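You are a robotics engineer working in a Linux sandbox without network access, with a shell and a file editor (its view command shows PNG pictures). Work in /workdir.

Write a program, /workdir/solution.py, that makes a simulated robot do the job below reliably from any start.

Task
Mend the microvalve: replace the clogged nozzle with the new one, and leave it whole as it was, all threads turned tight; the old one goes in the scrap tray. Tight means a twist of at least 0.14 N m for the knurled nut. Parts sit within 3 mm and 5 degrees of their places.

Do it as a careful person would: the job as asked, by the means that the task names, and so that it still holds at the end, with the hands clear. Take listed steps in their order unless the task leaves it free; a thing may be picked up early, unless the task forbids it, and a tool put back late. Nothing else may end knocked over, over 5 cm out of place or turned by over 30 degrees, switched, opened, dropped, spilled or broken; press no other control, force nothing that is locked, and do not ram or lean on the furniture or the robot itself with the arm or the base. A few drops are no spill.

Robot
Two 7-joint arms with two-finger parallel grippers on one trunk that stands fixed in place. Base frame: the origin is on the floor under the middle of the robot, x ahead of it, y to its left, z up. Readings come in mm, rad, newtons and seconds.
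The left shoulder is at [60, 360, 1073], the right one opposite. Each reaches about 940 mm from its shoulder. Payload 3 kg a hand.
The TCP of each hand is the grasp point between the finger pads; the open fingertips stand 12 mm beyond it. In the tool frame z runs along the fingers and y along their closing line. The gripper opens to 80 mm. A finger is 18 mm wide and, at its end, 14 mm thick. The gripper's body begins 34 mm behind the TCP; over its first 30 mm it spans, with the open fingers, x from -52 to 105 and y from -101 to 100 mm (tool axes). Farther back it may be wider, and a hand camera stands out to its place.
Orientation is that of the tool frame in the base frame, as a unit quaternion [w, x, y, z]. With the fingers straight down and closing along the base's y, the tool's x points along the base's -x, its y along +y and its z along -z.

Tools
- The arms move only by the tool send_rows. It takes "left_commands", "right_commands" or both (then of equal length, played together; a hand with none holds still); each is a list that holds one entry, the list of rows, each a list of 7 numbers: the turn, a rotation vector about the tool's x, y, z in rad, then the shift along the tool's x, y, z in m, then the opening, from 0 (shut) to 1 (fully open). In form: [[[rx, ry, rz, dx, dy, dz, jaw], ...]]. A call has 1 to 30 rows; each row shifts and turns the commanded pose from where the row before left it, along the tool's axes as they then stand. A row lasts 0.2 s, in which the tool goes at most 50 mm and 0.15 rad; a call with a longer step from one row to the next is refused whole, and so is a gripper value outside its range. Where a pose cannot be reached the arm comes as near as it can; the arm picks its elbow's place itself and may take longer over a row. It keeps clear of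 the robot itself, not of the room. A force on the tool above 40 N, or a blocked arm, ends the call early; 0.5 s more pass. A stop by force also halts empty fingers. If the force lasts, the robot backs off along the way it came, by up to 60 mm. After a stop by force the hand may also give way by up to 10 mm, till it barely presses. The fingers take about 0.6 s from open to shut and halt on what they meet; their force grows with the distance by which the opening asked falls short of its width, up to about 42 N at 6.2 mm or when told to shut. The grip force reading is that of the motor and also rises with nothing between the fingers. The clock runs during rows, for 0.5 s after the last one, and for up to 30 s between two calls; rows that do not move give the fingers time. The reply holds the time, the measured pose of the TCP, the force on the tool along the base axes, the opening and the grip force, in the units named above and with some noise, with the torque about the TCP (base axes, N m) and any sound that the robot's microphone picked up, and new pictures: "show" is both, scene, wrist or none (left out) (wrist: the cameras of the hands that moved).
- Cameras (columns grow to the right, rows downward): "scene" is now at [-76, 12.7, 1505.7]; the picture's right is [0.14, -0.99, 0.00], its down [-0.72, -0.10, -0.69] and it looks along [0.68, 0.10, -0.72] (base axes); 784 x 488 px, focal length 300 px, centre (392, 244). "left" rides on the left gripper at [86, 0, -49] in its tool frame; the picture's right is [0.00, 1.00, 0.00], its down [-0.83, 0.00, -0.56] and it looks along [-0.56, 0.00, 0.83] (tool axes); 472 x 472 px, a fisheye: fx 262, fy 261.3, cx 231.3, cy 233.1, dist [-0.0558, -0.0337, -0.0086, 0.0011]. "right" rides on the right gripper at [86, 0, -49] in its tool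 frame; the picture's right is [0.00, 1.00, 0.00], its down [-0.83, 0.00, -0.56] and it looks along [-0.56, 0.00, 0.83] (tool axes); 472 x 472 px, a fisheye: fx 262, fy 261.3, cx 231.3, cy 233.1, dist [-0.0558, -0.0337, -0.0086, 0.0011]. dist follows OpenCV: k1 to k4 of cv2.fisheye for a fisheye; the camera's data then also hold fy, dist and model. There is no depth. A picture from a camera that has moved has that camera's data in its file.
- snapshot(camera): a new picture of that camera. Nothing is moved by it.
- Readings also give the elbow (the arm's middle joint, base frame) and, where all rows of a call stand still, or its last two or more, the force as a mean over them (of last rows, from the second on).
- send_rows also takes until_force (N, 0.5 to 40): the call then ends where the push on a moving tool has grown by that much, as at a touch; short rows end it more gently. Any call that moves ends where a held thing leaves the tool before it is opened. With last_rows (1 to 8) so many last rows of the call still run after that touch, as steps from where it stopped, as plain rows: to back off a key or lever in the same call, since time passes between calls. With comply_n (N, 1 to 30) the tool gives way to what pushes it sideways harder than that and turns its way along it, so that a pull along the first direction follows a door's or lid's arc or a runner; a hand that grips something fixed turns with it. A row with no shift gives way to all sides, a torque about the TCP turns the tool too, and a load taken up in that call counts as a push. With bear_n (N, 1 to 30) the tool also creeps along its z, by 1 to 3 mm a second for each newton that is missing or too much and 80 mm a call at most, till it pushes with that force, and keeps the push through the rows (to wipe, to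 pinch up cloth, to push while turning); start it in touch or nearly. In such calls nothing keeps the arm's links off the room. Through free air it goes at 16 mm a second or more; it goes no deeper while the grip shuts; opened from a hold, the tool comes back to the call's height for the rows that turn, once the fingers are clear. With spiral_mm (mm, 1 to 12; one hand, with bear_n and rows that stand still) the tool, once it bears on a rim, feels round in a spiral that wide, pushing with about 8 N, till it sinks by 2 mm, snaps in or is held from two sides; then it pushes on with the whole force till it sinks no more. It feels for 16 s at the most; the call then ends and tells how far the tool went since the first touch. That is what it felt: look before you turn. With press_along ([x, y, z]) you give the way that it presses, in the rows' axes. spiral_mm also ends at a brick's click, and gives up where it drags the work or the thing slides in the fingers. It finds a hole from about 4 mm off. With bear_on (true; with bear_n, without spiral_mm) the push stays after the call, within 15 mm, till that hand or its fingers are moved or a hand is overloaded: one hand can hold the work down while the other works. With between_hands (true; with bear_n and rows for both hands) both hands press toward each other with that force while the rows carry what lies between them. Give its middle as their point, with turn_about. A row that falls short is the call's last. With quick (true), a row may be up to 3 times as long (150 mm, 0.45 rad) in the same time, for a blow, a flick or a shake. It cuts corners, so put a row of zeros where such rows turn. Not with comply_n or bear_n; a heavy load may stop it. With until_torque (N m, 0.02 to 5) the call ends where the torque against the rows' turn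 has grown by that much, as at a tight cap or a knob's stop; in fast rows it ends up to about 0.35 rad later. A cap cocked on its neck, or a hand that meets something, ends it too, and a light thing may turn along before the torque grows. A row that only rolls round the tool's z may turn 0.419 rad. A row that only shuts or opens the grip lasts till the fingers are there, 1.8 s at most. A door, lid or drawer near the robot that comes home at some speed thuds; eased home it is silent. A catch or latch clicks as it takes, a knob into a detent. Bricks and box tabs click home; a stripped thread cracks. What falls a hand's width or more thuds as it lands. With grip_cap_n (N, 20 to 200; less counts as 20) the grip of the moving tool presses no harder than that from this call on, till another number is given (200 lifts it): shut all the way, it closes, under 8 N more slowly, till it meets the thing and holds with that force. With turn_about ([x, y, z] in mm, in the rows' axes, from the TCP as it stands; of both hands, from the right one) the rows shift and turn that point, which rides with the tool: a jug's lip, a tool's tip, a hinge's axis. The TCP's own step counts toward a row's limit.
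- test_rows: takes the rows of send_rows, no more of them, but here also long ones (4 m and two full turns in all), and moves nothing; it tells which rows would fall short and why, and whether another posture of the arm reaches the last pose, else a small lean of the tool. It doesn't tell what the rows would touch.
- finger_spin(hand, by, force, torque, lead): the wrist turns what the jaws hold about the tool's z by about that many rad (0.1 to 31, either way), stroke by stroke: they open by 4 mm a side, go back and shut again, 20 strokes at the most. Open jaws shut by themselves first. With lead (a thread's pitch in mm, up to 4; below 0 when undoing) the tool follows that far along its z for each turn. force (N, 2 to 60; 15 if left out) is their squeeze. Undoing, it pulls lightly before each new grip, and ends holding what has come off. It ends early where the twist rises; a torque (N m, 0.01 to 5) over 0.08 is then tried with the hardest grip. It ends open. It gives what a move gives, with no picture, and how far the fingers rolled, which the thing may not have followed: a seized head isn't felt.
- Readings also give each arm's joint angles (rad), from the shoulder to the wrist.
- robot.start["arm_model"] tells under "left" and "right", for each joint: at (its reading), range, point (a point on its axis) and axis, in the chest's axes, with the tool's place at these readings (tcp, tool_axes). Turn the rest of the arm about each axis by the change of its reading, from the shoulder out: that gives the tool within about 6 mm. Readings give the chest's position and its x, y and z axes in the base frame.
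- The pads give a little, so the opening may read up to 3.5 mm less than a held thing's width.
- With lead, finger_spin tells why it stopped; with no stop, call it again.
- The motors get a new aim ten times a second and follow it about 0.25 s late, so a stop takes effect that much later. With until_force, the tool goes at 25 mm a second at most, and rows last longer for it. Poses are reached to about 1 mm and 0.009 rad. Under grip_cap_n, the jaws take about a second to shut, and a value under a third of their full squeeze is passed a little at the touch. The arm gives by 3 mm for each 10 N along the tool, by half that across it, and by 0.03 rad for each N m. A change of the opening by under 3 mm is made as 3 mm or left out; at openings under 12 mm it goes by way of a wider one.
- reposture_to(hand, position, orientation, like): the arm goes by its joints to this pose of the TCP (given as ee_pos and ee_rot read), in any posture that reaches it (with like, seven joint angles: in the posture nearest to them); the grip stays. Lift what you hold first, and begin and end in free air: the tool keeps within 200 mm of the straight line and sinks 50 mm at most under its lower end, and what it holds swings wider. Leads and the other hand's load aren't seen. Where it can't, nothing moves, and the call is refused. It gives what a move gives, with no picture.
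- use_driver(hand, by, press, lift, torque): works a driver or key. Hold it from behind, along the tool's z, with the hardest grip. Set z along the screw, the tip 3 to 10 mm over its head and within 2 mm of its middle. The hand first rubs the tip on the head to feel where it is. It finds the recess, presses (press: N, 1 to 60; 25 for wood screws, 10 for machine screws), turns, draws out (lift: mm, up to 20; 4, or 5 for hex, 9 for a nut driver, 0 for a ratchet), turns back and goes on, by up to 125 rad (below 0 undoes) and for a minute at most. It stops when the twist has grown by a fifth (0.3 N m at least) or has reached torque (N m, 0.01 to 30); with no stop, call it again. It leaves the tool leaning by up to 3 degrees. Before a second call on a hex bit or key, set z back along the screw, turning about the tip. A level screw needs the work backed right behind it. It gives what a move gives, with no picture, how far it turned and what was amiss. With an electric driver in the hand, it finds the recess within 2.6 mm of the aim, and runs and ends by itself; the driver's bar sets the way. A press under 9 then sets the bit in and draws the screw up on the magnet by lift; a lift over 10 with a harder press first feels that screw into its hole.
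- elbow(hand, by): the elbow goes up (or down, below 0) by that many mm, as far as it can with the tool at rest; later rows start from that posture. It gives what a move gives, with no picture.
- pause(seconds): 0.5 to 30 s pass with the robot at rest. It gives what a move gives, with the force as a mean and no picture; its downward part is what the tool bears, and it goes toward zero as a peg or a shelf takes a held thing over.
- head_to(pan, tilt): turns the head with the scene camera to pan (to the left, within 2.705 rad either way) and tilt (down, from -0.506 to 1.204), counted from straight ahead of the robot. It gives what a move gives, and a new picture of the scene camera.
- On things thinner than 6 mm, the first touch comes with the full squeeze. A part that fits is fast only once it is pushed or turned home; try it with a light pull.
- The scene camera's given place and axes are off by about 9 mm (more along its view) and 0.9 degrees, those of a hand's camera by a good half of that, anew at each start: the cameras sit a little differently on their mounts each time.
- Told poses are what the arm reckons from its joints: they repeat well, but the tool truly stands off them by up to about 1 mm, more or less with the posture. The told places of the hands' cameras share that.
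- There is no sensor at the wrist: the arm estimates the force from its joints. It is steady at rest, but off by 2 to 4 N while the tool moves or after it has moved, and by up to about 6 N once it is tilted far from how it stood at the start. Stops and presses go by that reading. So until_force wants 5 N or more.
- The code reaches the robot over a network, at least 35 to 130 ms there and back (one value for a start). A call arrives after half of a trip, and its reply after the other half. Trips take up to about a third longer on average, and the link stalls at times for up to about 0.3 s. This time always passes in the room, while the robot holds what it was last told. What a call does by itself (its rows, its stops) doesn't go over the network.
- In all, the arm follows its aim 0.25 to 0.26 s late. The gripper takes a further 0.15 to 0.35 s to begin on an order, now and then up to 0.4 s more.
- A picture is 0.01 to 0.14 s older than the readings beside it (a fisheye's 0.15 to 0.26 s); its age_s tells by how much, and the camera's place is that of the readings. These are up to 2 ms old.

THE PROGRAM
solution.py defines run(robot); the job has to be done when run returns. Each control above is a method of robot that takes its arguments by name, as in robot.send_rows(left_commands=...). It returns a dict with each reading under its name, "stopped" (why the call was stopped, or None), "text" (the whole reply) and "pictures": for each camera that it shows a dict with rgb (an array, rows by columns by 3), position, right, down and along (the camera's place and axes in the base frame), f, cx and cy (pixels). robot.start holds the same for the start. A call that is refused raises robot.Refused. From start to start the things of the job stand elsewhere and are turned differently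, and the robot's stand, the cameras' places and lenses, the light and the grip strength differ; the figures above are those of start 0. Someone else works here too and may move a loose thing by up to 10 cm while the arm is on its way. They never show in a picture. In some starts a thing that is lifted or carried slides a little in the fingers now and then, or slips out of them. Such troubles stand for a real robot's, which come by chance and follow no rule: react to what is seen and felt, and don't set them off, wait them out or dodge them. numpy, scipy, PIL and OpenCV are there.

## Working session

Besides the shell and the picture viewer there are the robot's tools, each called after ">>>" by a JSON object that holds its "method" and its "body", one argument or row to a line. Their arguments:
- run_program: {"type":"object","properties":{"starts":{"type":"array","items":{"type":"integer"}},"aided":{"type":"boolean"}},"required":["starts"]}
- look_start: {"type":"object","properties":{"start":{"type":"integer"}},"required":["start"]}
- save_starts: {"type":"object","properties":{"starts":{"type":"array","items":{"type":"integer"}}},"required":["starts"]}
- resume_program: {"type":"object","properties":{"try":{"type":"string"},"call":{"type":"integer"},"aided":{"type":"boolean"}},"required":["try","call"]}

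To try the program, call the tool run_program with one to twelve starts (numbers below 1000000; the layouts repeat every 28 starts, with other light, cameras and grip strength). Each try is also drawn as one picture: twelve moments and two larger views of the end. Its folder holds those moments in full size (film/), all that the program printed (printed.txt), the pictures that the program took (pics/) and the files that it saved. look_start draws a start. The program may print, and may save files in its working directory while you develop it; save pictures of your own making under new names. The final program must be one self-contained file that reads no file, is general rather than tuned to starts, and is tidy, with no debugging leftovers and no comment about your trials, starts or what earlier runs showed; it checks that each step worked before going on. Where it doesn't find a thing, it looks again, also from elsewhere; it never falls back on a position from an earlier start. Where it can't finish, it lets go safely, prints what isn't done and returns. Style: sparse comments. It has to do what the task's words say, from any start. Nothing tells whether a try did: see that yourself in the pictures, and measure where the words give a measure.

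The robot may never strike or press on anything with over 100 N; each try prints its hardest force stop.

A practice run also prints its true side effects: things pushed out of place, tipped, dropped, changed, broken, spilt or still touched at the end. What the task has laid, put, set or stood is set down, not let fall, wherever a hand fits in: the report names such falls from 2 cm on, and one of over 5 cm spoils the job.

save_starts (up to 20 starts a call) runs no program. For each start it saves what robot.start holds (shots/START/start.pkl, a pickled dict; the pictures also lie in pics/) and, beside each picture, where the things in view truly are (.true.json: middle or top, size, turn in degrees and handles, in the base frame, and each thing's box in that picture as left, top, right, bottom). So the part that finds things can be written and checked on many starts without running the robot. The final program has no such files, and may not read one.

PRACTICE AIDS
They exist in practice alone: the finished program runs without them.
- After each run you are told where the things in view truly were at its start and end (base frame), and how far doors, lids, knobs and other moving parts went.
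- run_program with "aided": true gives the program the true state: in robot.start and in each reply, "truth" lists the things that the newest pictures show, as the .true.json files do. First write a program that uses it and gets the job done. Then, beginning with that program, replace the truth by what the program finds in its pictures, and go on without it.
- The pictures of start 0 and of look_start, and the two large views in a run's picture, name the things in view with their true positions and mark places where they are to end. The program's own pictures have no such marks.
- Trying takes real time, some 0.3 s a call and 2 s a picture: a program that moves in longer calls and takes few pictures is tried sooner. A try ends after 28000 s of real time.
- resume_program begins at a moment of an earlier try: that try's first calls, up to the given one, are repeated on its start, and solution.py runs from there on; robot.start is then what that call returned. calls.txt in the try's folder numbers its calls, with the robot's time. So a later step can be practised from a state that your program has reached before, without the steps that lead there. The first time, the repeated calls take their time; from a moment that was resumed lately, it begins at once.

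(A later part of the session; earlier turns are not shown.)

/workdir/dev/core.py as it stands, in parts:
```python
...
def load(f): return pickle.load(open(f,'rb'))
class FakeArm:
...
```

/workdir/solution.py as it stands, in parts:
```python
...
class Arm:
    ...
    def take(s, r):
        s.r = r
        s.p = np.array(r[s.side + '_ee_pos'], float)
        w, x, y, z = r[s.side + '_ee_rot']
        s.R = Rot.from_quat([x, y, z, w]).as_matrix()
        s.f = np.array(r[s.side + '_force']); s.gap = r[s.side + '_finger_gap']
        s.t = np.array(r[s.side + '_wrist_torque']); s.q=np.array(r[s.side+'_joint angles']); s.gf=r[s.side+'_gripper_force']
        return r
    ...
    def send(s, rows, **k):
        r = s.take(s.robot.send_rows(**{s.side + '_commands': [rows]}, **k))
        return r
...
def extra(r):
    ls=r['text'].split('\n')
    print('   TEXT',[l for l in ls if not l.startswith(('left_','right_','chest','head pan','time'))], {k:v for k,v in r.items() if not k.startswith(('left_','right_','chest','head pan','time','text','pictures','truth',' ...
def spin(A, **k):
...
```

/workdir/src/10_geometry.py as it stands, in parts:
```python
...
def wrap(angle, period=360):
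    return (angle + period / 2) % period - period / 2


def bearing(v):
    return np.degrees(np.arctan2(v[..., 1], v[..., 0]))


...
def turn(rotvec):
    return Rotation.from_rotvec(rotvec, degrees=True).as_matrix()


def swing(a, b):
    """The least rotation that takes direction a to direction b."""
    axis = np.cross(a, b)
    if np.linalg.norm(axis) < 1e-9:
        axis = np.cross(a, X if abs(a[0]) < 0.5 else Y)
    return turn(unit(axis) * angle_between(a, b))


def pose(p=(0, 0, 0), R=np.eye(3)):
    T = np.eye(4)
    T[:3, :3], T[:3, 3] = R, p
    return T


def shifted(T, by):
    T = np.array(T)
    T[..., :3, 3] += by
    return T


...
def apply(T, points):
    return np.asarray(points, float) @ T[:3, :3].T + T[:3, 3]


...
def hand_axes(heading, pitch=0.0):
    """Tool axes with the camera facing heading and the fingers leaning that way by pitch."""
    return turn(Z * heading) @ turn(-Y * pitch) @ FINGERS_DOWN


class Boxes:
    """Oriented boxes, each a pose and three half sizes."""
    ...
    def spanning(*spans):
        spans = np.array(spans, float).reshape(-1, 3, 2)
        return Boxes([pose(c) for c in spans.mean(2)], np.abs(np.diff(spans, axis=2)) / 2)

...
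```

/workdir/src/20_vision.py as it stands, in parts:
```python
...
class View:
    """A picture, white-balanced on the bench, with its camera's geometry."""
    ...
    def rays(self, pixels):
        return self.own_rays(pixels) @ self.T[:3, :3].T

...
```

View /workdir/a.png

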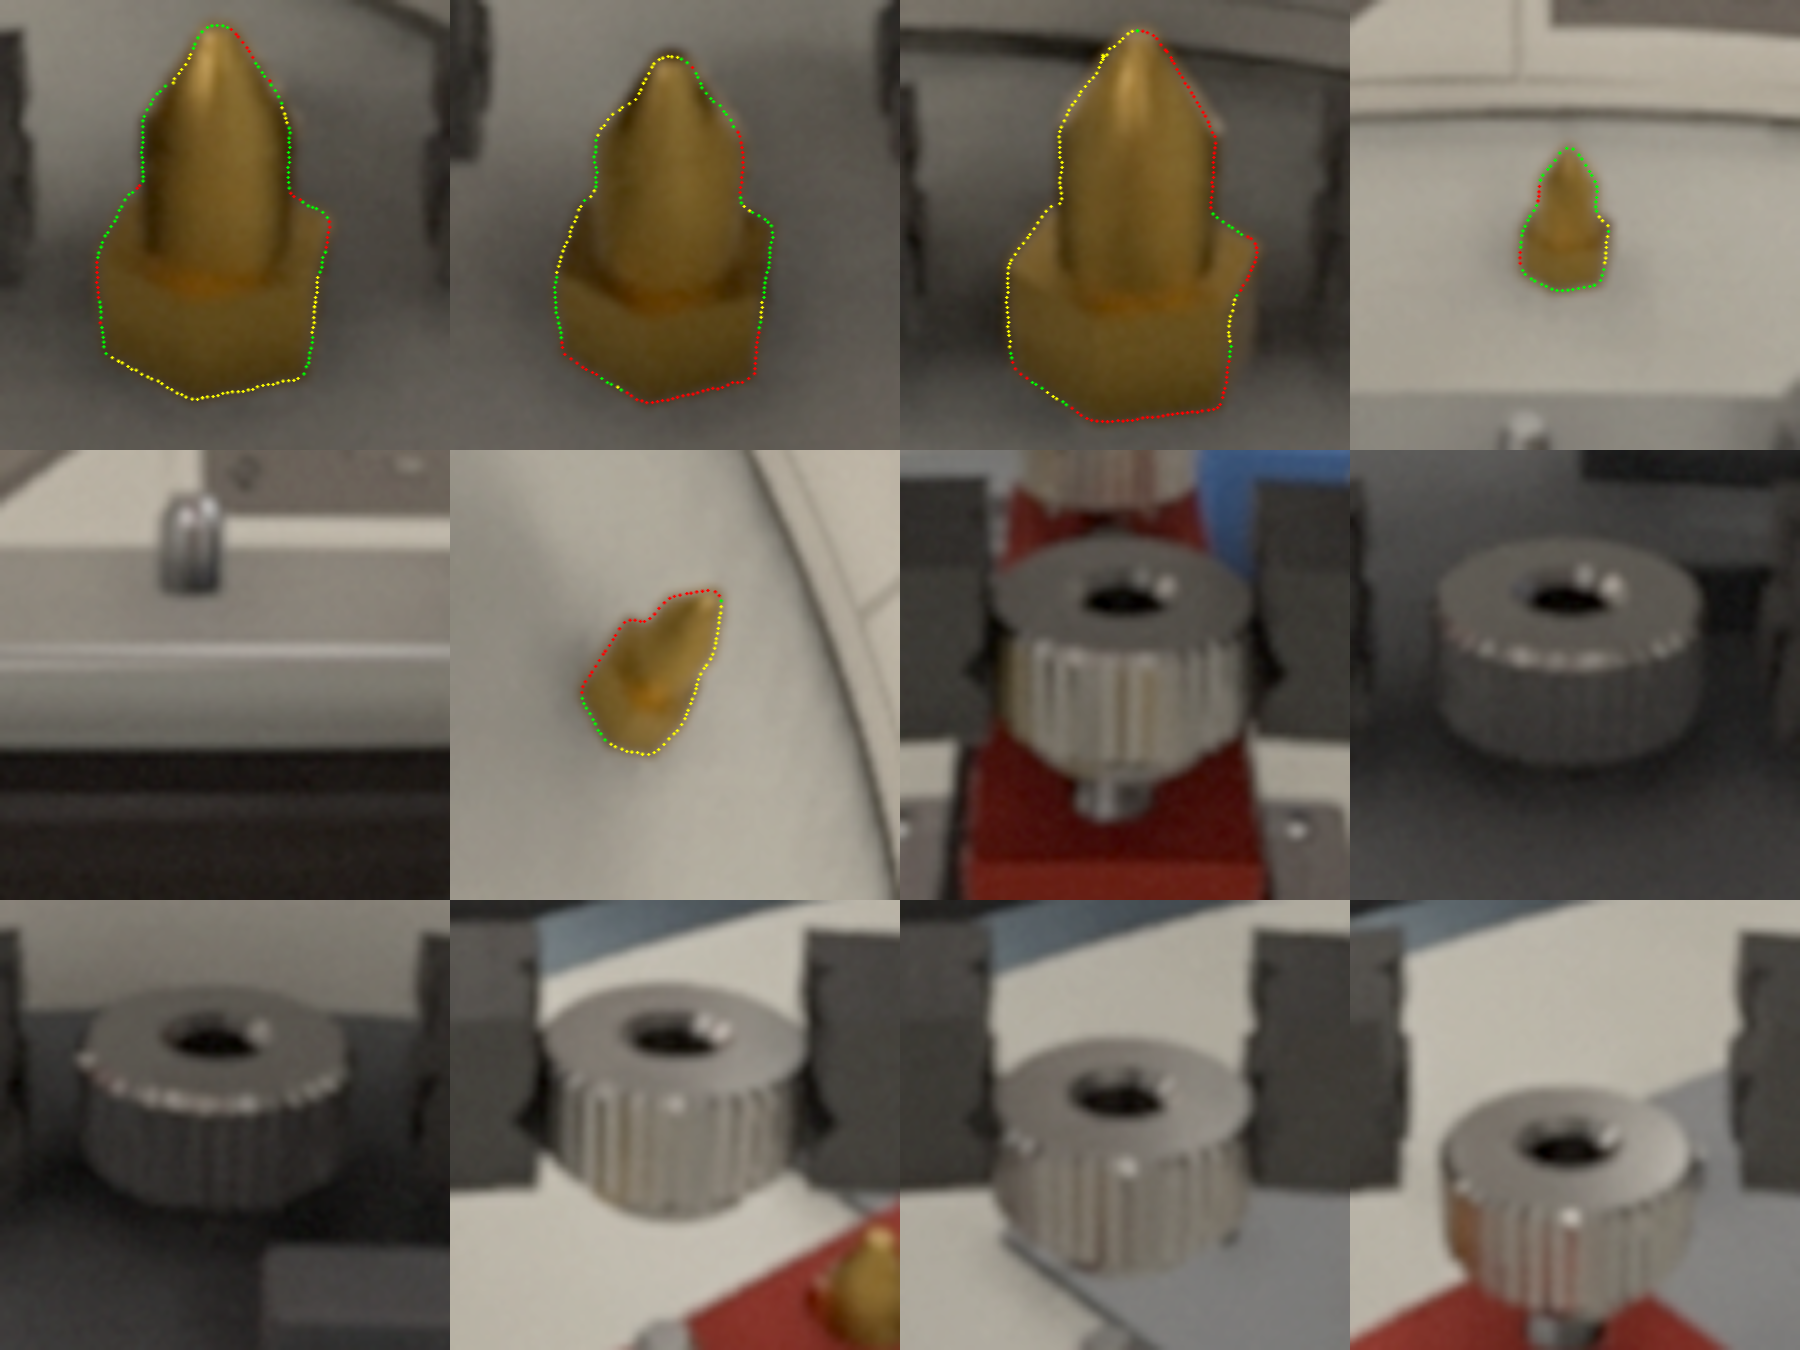

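```bash
cd /workdir; cat > src/40_arm.py <<'E'


# ---------------------------------------------------------------- arms

WRIST_BACK, WRIST_ASIDE, STRETCH = 207.0, 88.0, 716.0
ROLL_RANGE = (-209.0, 119.0)
FULL_OPENING = 80.0


def fingers(gap):
    spans = []
    for s in (-1, 1):
        g = s * gap / 2
        spans += [(-9, 9, g, g + s * 14, -8, 12), (-10.5, 10.5, g, g + s * 21, -21, -8),
                  (-10.5, 10.5, g, g + s * 27, -34, -21)]
    return Boxes.spanning(*spans)


PALM = Boxes.spanning((-22, 22, -101, 101, -50, -34), (-32, 32, -101, 101, -112, -50), (-52, -30, -19, 19, -82, -44),
                      (72, 84, -16, 16, -82, -55), (84, 106, -16, 16, -82, -48), (28, 80, -6, 6, -97, -65),
                      (-45, 45, -92, 45, -155, -107), (-48, 48, -48, 48, -260, -155))


class Arm:
    def __init__(self, robot, side):
        self.robot, self.side, self.sign = robot, side, 1 if side == 'left' else -1
        chest = pose(robot.start['chest position'], np.transpose(robot.start['chest axes']))
        self.shoulder = apply(chest, robot.start['arm_model'][side]['point'][0])
        self.mount = np.eye(4)
        self.read(robot.start)
        self.aim, self.opening = self.T, FULL_OPENING

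    def read(self, reply):
        w, x, y, z = reply[self.side + '_ee_rot']
        self.T = pose(reply[self.side + '_ee_pos'], Rotation.from_quat([x, y, z, w]).as_matrix())
        self.gap = reply[self.side + '_finger_gap']
        self.force = np.array(reply[self.side + '_force'])
        self.torque = np.array(reply[self.side + '_wrist_torque'])
        self.reply = reply

    def wrist(self, T):
        """How far the arm is stretched at tool poses T, and the last joint's angle."""
        z, x = T[..., :3, 2], T[..., :3, 0]
        back = self.shoulder - T[..., :3, 3] + WRIST_BACK * z
        along = np.sum(back * z, -1)
        across = back - along[..., None] * z
        roll = self.sign * np.degrees(np.arctan2(np.sum(np.cross(x, across) * z, -1), np.sum(x * across, -1)))
        middle = np.mean(ROLL_RANGE)
        return np.hypot(np.linalg.norm(across, axis=-1) - WRIST_ASIDE, along), middle + wrap(roll - middle)

    def leeway(self, T):
        """Least of the spare stretch in mm and the spare roll in degrees."""
        stretch, roll = self.wrist(T)
        return np.minimum(STRETCH - stretch, np.minimum(roll - ROLL_RANGE[0], ROLL_RANGE[1] - roll) - 6)

    def lean_and_heading(self, T):
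        lean = swing(-Z, T[:3, 2])
        heading = bearing(-(lean.T @ T[:3, 0]))
        near = bearing(T[:3, 3] - self.shoulder) + self.sign * self.wrist(T)[1]
        return Rotation.from_matrix(lean).as_rotvec(degrees=True), near + wrap(heading - near)

    def line(self, a, b, step=35.0):
        """Poses from a to b, turning the way round that the last joint allows."""
        (lean_a, head_a), (lean_b, head_b) = self.lean_and_heading(a), self.lean_and_heading(b)
        shift, lean, head = b[:3, 3] - a[:3, 3], lean_b - lean_a, head_b - head_a
        n = int(max(np.linalg.norm(shift) / step, np.hypot(np.linalg.norm(lean), head) / 7.5)) + 1
        return [pose(a[:3, 3] + t * shift, turn(lean_a + t * lean) @ turn(Z * (head_a + t * head)) @ FINGERS_DOWN)
                for t in np.arange(1, n + 1) / n]

    def rows(self, poses, openings):
        rows = []
        for before, after, opening in zip([self.aim, *poses], poses, openings):
            step = inv(before) @ after
            row = [*Rotation.from_matrix(step[:3, :3]).as_rotvec(), *step[:3, 3] / 1000, opening / FULL_OPENING]
            rows.append([float(v) for v in row])
        return {self.side + '_commands': [rows]}

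    def play(self, poses, openings=None, **options):
        """Runs through the poses, one a row. False if the call was stopped."""
        openings = [self.opening] * len(poses) if openings is None else openings
        for i in range(0, len(poses), 30):
            self.read(self.robot.send_rows(**self.rows(poses[i:i + 30], openings[i:i + 30]), **options))
            self.aim, self.opening = poses[i:i + 30][-1], openings[i:i + 30][-1]
            if self.reply['stopped'] or 'bear_n' in options:
                self.aim = self.T
            if self.reply['stopped']:
                return False
        return True
E
cat > dev/build.sh <<'E'
#!/bin/bash
# build.sh [extra files]: concatenates src into solution.py
cd /workdir; cat src/[1-9]*.py "$@" > solution.py; python3 -m py_compile solution.py && wc -l solution.py
E
chmod +x dev/build.sh; cat > dev/x1.py <<'E'

np.set_printoptions(precision=2, suppress=True, linewidth=170)
def run(robot):
    A=Arm(robot,'left'); rng=np.random.default_rng(0)
    def err(): 
        return np.concatenate([A.T[:3,3]-A.aim[:3,3],Rotation.from_matrix(A.T[:3,:3]@A.aim[:3,:3].T).as_rotvec(degrees=True)])
    c=np.array([660,9,890.])
    A.play(A.line(A.aim,pose((600,9,1050),hand_axes(-45)))+A.line(pose((600,9,1050),hand_axes(-45)),pose(c,hand_axes(-45))))
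    for i in range(9):
        T=pose(c+rng.uniform(-30,30,3),hand_axes(-45+rng.uniform(-30,30)))
        A.play(A.line(A.aim,T)); s='move %s'%err()
        for k in range(6):
            A.read(robot.pause(seconds=.5)); s+=' %s'%err()[:3]
        print(s)
    for i in range(5):
        T=pose(c+rng.uniform(-30,30,3),hand_axes(-45+rng.uniform(-30,30)))
        A.play(A.line(A.aim,T)+[T]*5); s='still %s'%err()
        for k in range(3):
            A.play([T]*3); s+=' %s'%err()[:3]
        A.play(A.line(T,shifted(T,-Z*25),4),until_force=6); s+=' down %s'%err()[:3]
        print(s)
E
dev/build.sh dev/x1.py
```

```text
350 solution.py
```

>>> {"method": "run_program", "body": {
  "starts": [13],
  "aided": true
}}

```text
start 13: the program ran to its end; ended at 114 s after 89 calls; force stops 0; side effects: none; picture: runs/017_start13/film.png
truly, at the start (base frame, mm): nozzle middle [731.0, -88.0, 734.0], turned 126.0 degrees; nozzle hood middle [660.0, 9.0, 802.0], turned -45.0 degrees; scrap top [609.0, -156.0, 724.0], turned -30.0 degrees; scrap tray middle [609.0, -156.0, 731.0], turned -30.0 degrees; leaflet middle [796.0, 195.0, 853.0], turned -45.0 degrees
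truly, at the end (base frame, mm): nozzle middle [731.0, -88.0, 734.0], turned 126.0 degrees; nozzle hood middle [660.0, 9.0, 802.0], turned -45.0 degrees; scrap top [609.0, -156.0, 724.0], turned -30.0 degrees; scrap tray middle [609.0, -156.0, 731.0], turned -30.0 degrees; leaflet middle [796.0, 195.0, 853.0], turned -45.0 degrees
move [ 0.48  0.21 -0.36  0.32  0.05 -0.3 ] [ 0.18  0.21 -0.56] [ 0.18  0.21 -0.56] [ 0.18  0.21 -0.56] [ 0.18  0.21 -0.56] [ 0.18  0.21 -0.56] [ 0.18  0.21 -0.56]
move [-0.3  -0.77 -0.1  -0.14 -0.08  0.13] [-0.1  -0.37 -0.5 ] [-0.1  -0.37 -0.4 ] [-0.1  -0.37 -0.4 ] [-0.1  -0.37 -0.4 ] [-0.1  -0.37 -0.4 ] [-0.1  -0.27 -0.4 ]
move [ 0.28 -0.2  -0.15 -0.05 -0.25 -0.37] [ 0.18 -0.6  -0.25] [ 0.18 -0.6  -0.15] [ 0.18 -0.6  -0.25] [ 0.18 -0.6  -0.25] [ 0.18 -0.6  -0.25] [ 0.18 -0.6  -0.25]
move [-0.14 -0.12  0.02 -0.12 -0.19  0.19] [-0.14 -0.12  0.12] [-0.14 -0.12  0.02] [-0.14 -0.22  0.02] [-0.14 -0.22  0.02] [-0.14 -0.12  0.02] [-0.14 -0.22  0.02]
move [ 0.11 -0.09  0.12 -0.14 -0.31  0.1 ] [ 0.01 -0.09 -0.08] [ 0.01 -0.09 -0.08] [ 0.01 -0.09 -0.08] [ 0.01 -0.09 -0.08] [ 0.01 -0.09 -0.08] [ 0.01 -0.09 -0.08]
move [-0.3   0.84 -0.54  0.11 -0.04  0.17] [ 0.3  -0.26 -0.44] [ 0.3  -0.16 -0.54] [ 0.3  -0.16 -0.54] [ 0.3  -0.16 -0.54] [ 0.3  -0.16 -0.54] [ 0.3  -0.16 -0.54]
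move [ 0.28 -0.42 -0.13  0.03  0.23  0.17] [ 0.38 -0.22 -0.23] [ 0.28 -0.22 -0.33] [ 0.38 -0.22 -0.33] [ 0.28 -0.32 -0.33] [ 0.28 -0.22 -0.33] [ 0.28 -0.32 -0.33]
move [-0.23 -0.33 -0.51 -0.1   0.05 -0.13] [-0.23 -0.23 -0.81] [-0.23 -0.23 -0.71] [-0.23 -0.23 -0.81] [-0.23 -0.23 -0.81] [-0.23 -0.23 -0.81] [-0.23 -0.23 -0.71]
move [-0.11  0.31 -0.82  0.05 -0.16 -0.23] [-0.21 -0.09 -0.62] [-0.21 -0.09 -0.52] [-0.21 -0.09 -0.52] [-0.21 -0.09 -0.52] [-0.21 -0.09 -0.52] [-0.21 -0.09 -0.52]
still [ 0.05 -0.27 -0.14 -0.05  0.15  0.15] [ 0.05 -0.27 -0.14] [ 0.05 -0.27 -0.14] [ 0.05 -0.27 -0.14] down [-0.05 -0.77 -0.84]
still [-0.29  0.19 -0.56  0.05  0.1   0.06] [-0.39  0.19 -0.56] [-0.39  0.19 -0.56] [-0.29  0.19 -0.56] down [ 0.11 -0.11 -1.06]
still [ 0.3  -0.02 -0.93 -0.15 -0.07  0.16] [ 0.3  -0.02 -1.03] [ 0.3  -0.02 -1.03] [ 0.3  -0.02 -1.03] down [ 0.6  -0.12 -0.63]
still [-0.44 -0.36 -1.03  0.06  0.1  -0.19] [-0.34 -0.36 -1.03] [-0.44 -0.36 -1.03] [-0.44 -0.36 -1.03] down [-0.14 -0.46 -1.93]
still [-0.59 -0.01 -1.07 -0.03 -0.25  0.07] [-0.59 -0.01 -1.17] [-0.59 -0.01 -1.17] [-0.59 -0.01 -1.17] down [-0.49  0.09 -1.27]
```

```bash
cd /workdir; cat > t.py <<'E'
exec(open('/workdir/dev/core.py').read())
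import time
A=FakeArm(); A.mount,W=load('dev/cal24.pkl')
def feats(v):
    g=np.clip(v.level*170,0,255).astype(np.uint8)
    k,d=cv2.SIFT_create(contrastThreshold=.02).detectAndCompute(g,None)
    return np.array([p.pt for p in k])-.25,d
def cloud(a,b):
    (pa,da),(pb,db)=feats(a),feats(b)
    m=np.array([(x.queryIdx,x.trainIdx) for x,y in cv2.BFMatcher().knnMatch(da,db,k=2) if x.distance<.8*y.distance])
    ra,rb=a.rays(pa[m[:,0]]),b.rays(pb[m[:,1]]); n=np.cross(ra,rb); base=b.eye-a.eye; nn=(n*n).sum(1)+1e-12
    ta=(np.cross(base,rb)*n).sum(1)/nn; tb=(np.cross(base,ra)*n).sum(1)/nn
    P,Q=a.eye+ra*ta[:,None],b.eye+rb*tb[:,None]
    ok=(np.linalg.norm(P-Q,axis=1)<2)&(ta>60)&(tb>60)&(nn>.01)
    return ((P+Q)/2)[ok]
for fa,fb in [('l0','l1'),('l1','l2'),('l0','l5'),('l0','l7'),('l0','p0'),('l0','q0'),('l0','v0'),('v0','v45'),('v0','v-45')]:
    a,b=[View(load(f'runs/004_start24/{f}.pkl'),A) for f in (fa,fb)]; t=time.time()
    P=apply(inv(W),cloud(a,b)); P=P[(P[:,1]>80)&(P[:,2]>10)&(P[:,1]<450)]
    if len(P)<4: print(fa,fb,len(P)); continue
    s=least_squares(lambda x:P[:,1]-x[0]-x[1]*P[:,0]-x[2]*P[:,2],[150,0,.5],loss='cauchy'); i=abs(s.fun)<3
    print(fa,fb,a.eye,b.eye,len(P),i.sum(),s.x[0].round(1),np.degrees(np.arctan(s.x[1:])),P[i].min(0),P[i].max(0),'%.2f'%(time.time()-t))
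E
python3 t.py
```

```text
l0 l1 [536.38  91.02 968.44] [637.78 195.51 970.73] 73 66 177.2 [ 0.7  30.04] [-233.65  192.35   30.38] [ 53.17 323.94 256.46] 0.15
l1 l2 [637.78 195.51 970.73] [661.18 137.3  970.82] 153 130 176.3 [ 0.84 30.08] [-240.06  190.4    28.45] [ 64.17 325.33 258.04] 0.13
l0 l5 [536.38  91.02 968.44] [611.97 -40.   873.63] 38 37 176.9 [ 1.4 29.8] [-59.53 196.65  32.8 ] [131.96 289.34 193.04] 0.09
l0 l7 [536.38  91.02 968.44] [610.58 221.8  873.12] 30 25 178.6 [ 0.51 29.36] [-221.28  190.33   16.55] [ 38.42 286.52 195.59] 0.10
l0 p0 [536.38  91.02 968.44] [435.69 253.71 927.93] 26 23 180.5 [ 0.87 29.48] [-229.84  190.76   23.02] [133.65 241.68 112.91] 0.09
l0 q0 [536.38  91.02 968.44] [ 455.49 -117.29  926.12] 16 14 180.0 [ 0.51 28.67] [-163.95  187.64   16.96] [127.16 251.95 129.96] 0.09
l0 v0 [536.38  91.02 968.44] [434.47  42.3  926.73] 28 21 180.9 [-0.33 30.56] [-238.97  196.25   27.61] [ 75.93 250.86 120.58] 0.10
v0 v45 [434.47  42.3  926.73] [458.59 -21.48 926.53] 44 33 166.2 [-0.24 30.51] [-144.5   181.56   25.35] [128.79 251.55 143.84] 0.10
v0 v-45 [434.47  42.3  926.73] [462.63 105.11 927.43] 31 28 187.8 [-0.12 29.49] [-103.96  197.46   13.64] [155.73 271.47 144.11] 0.09
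```

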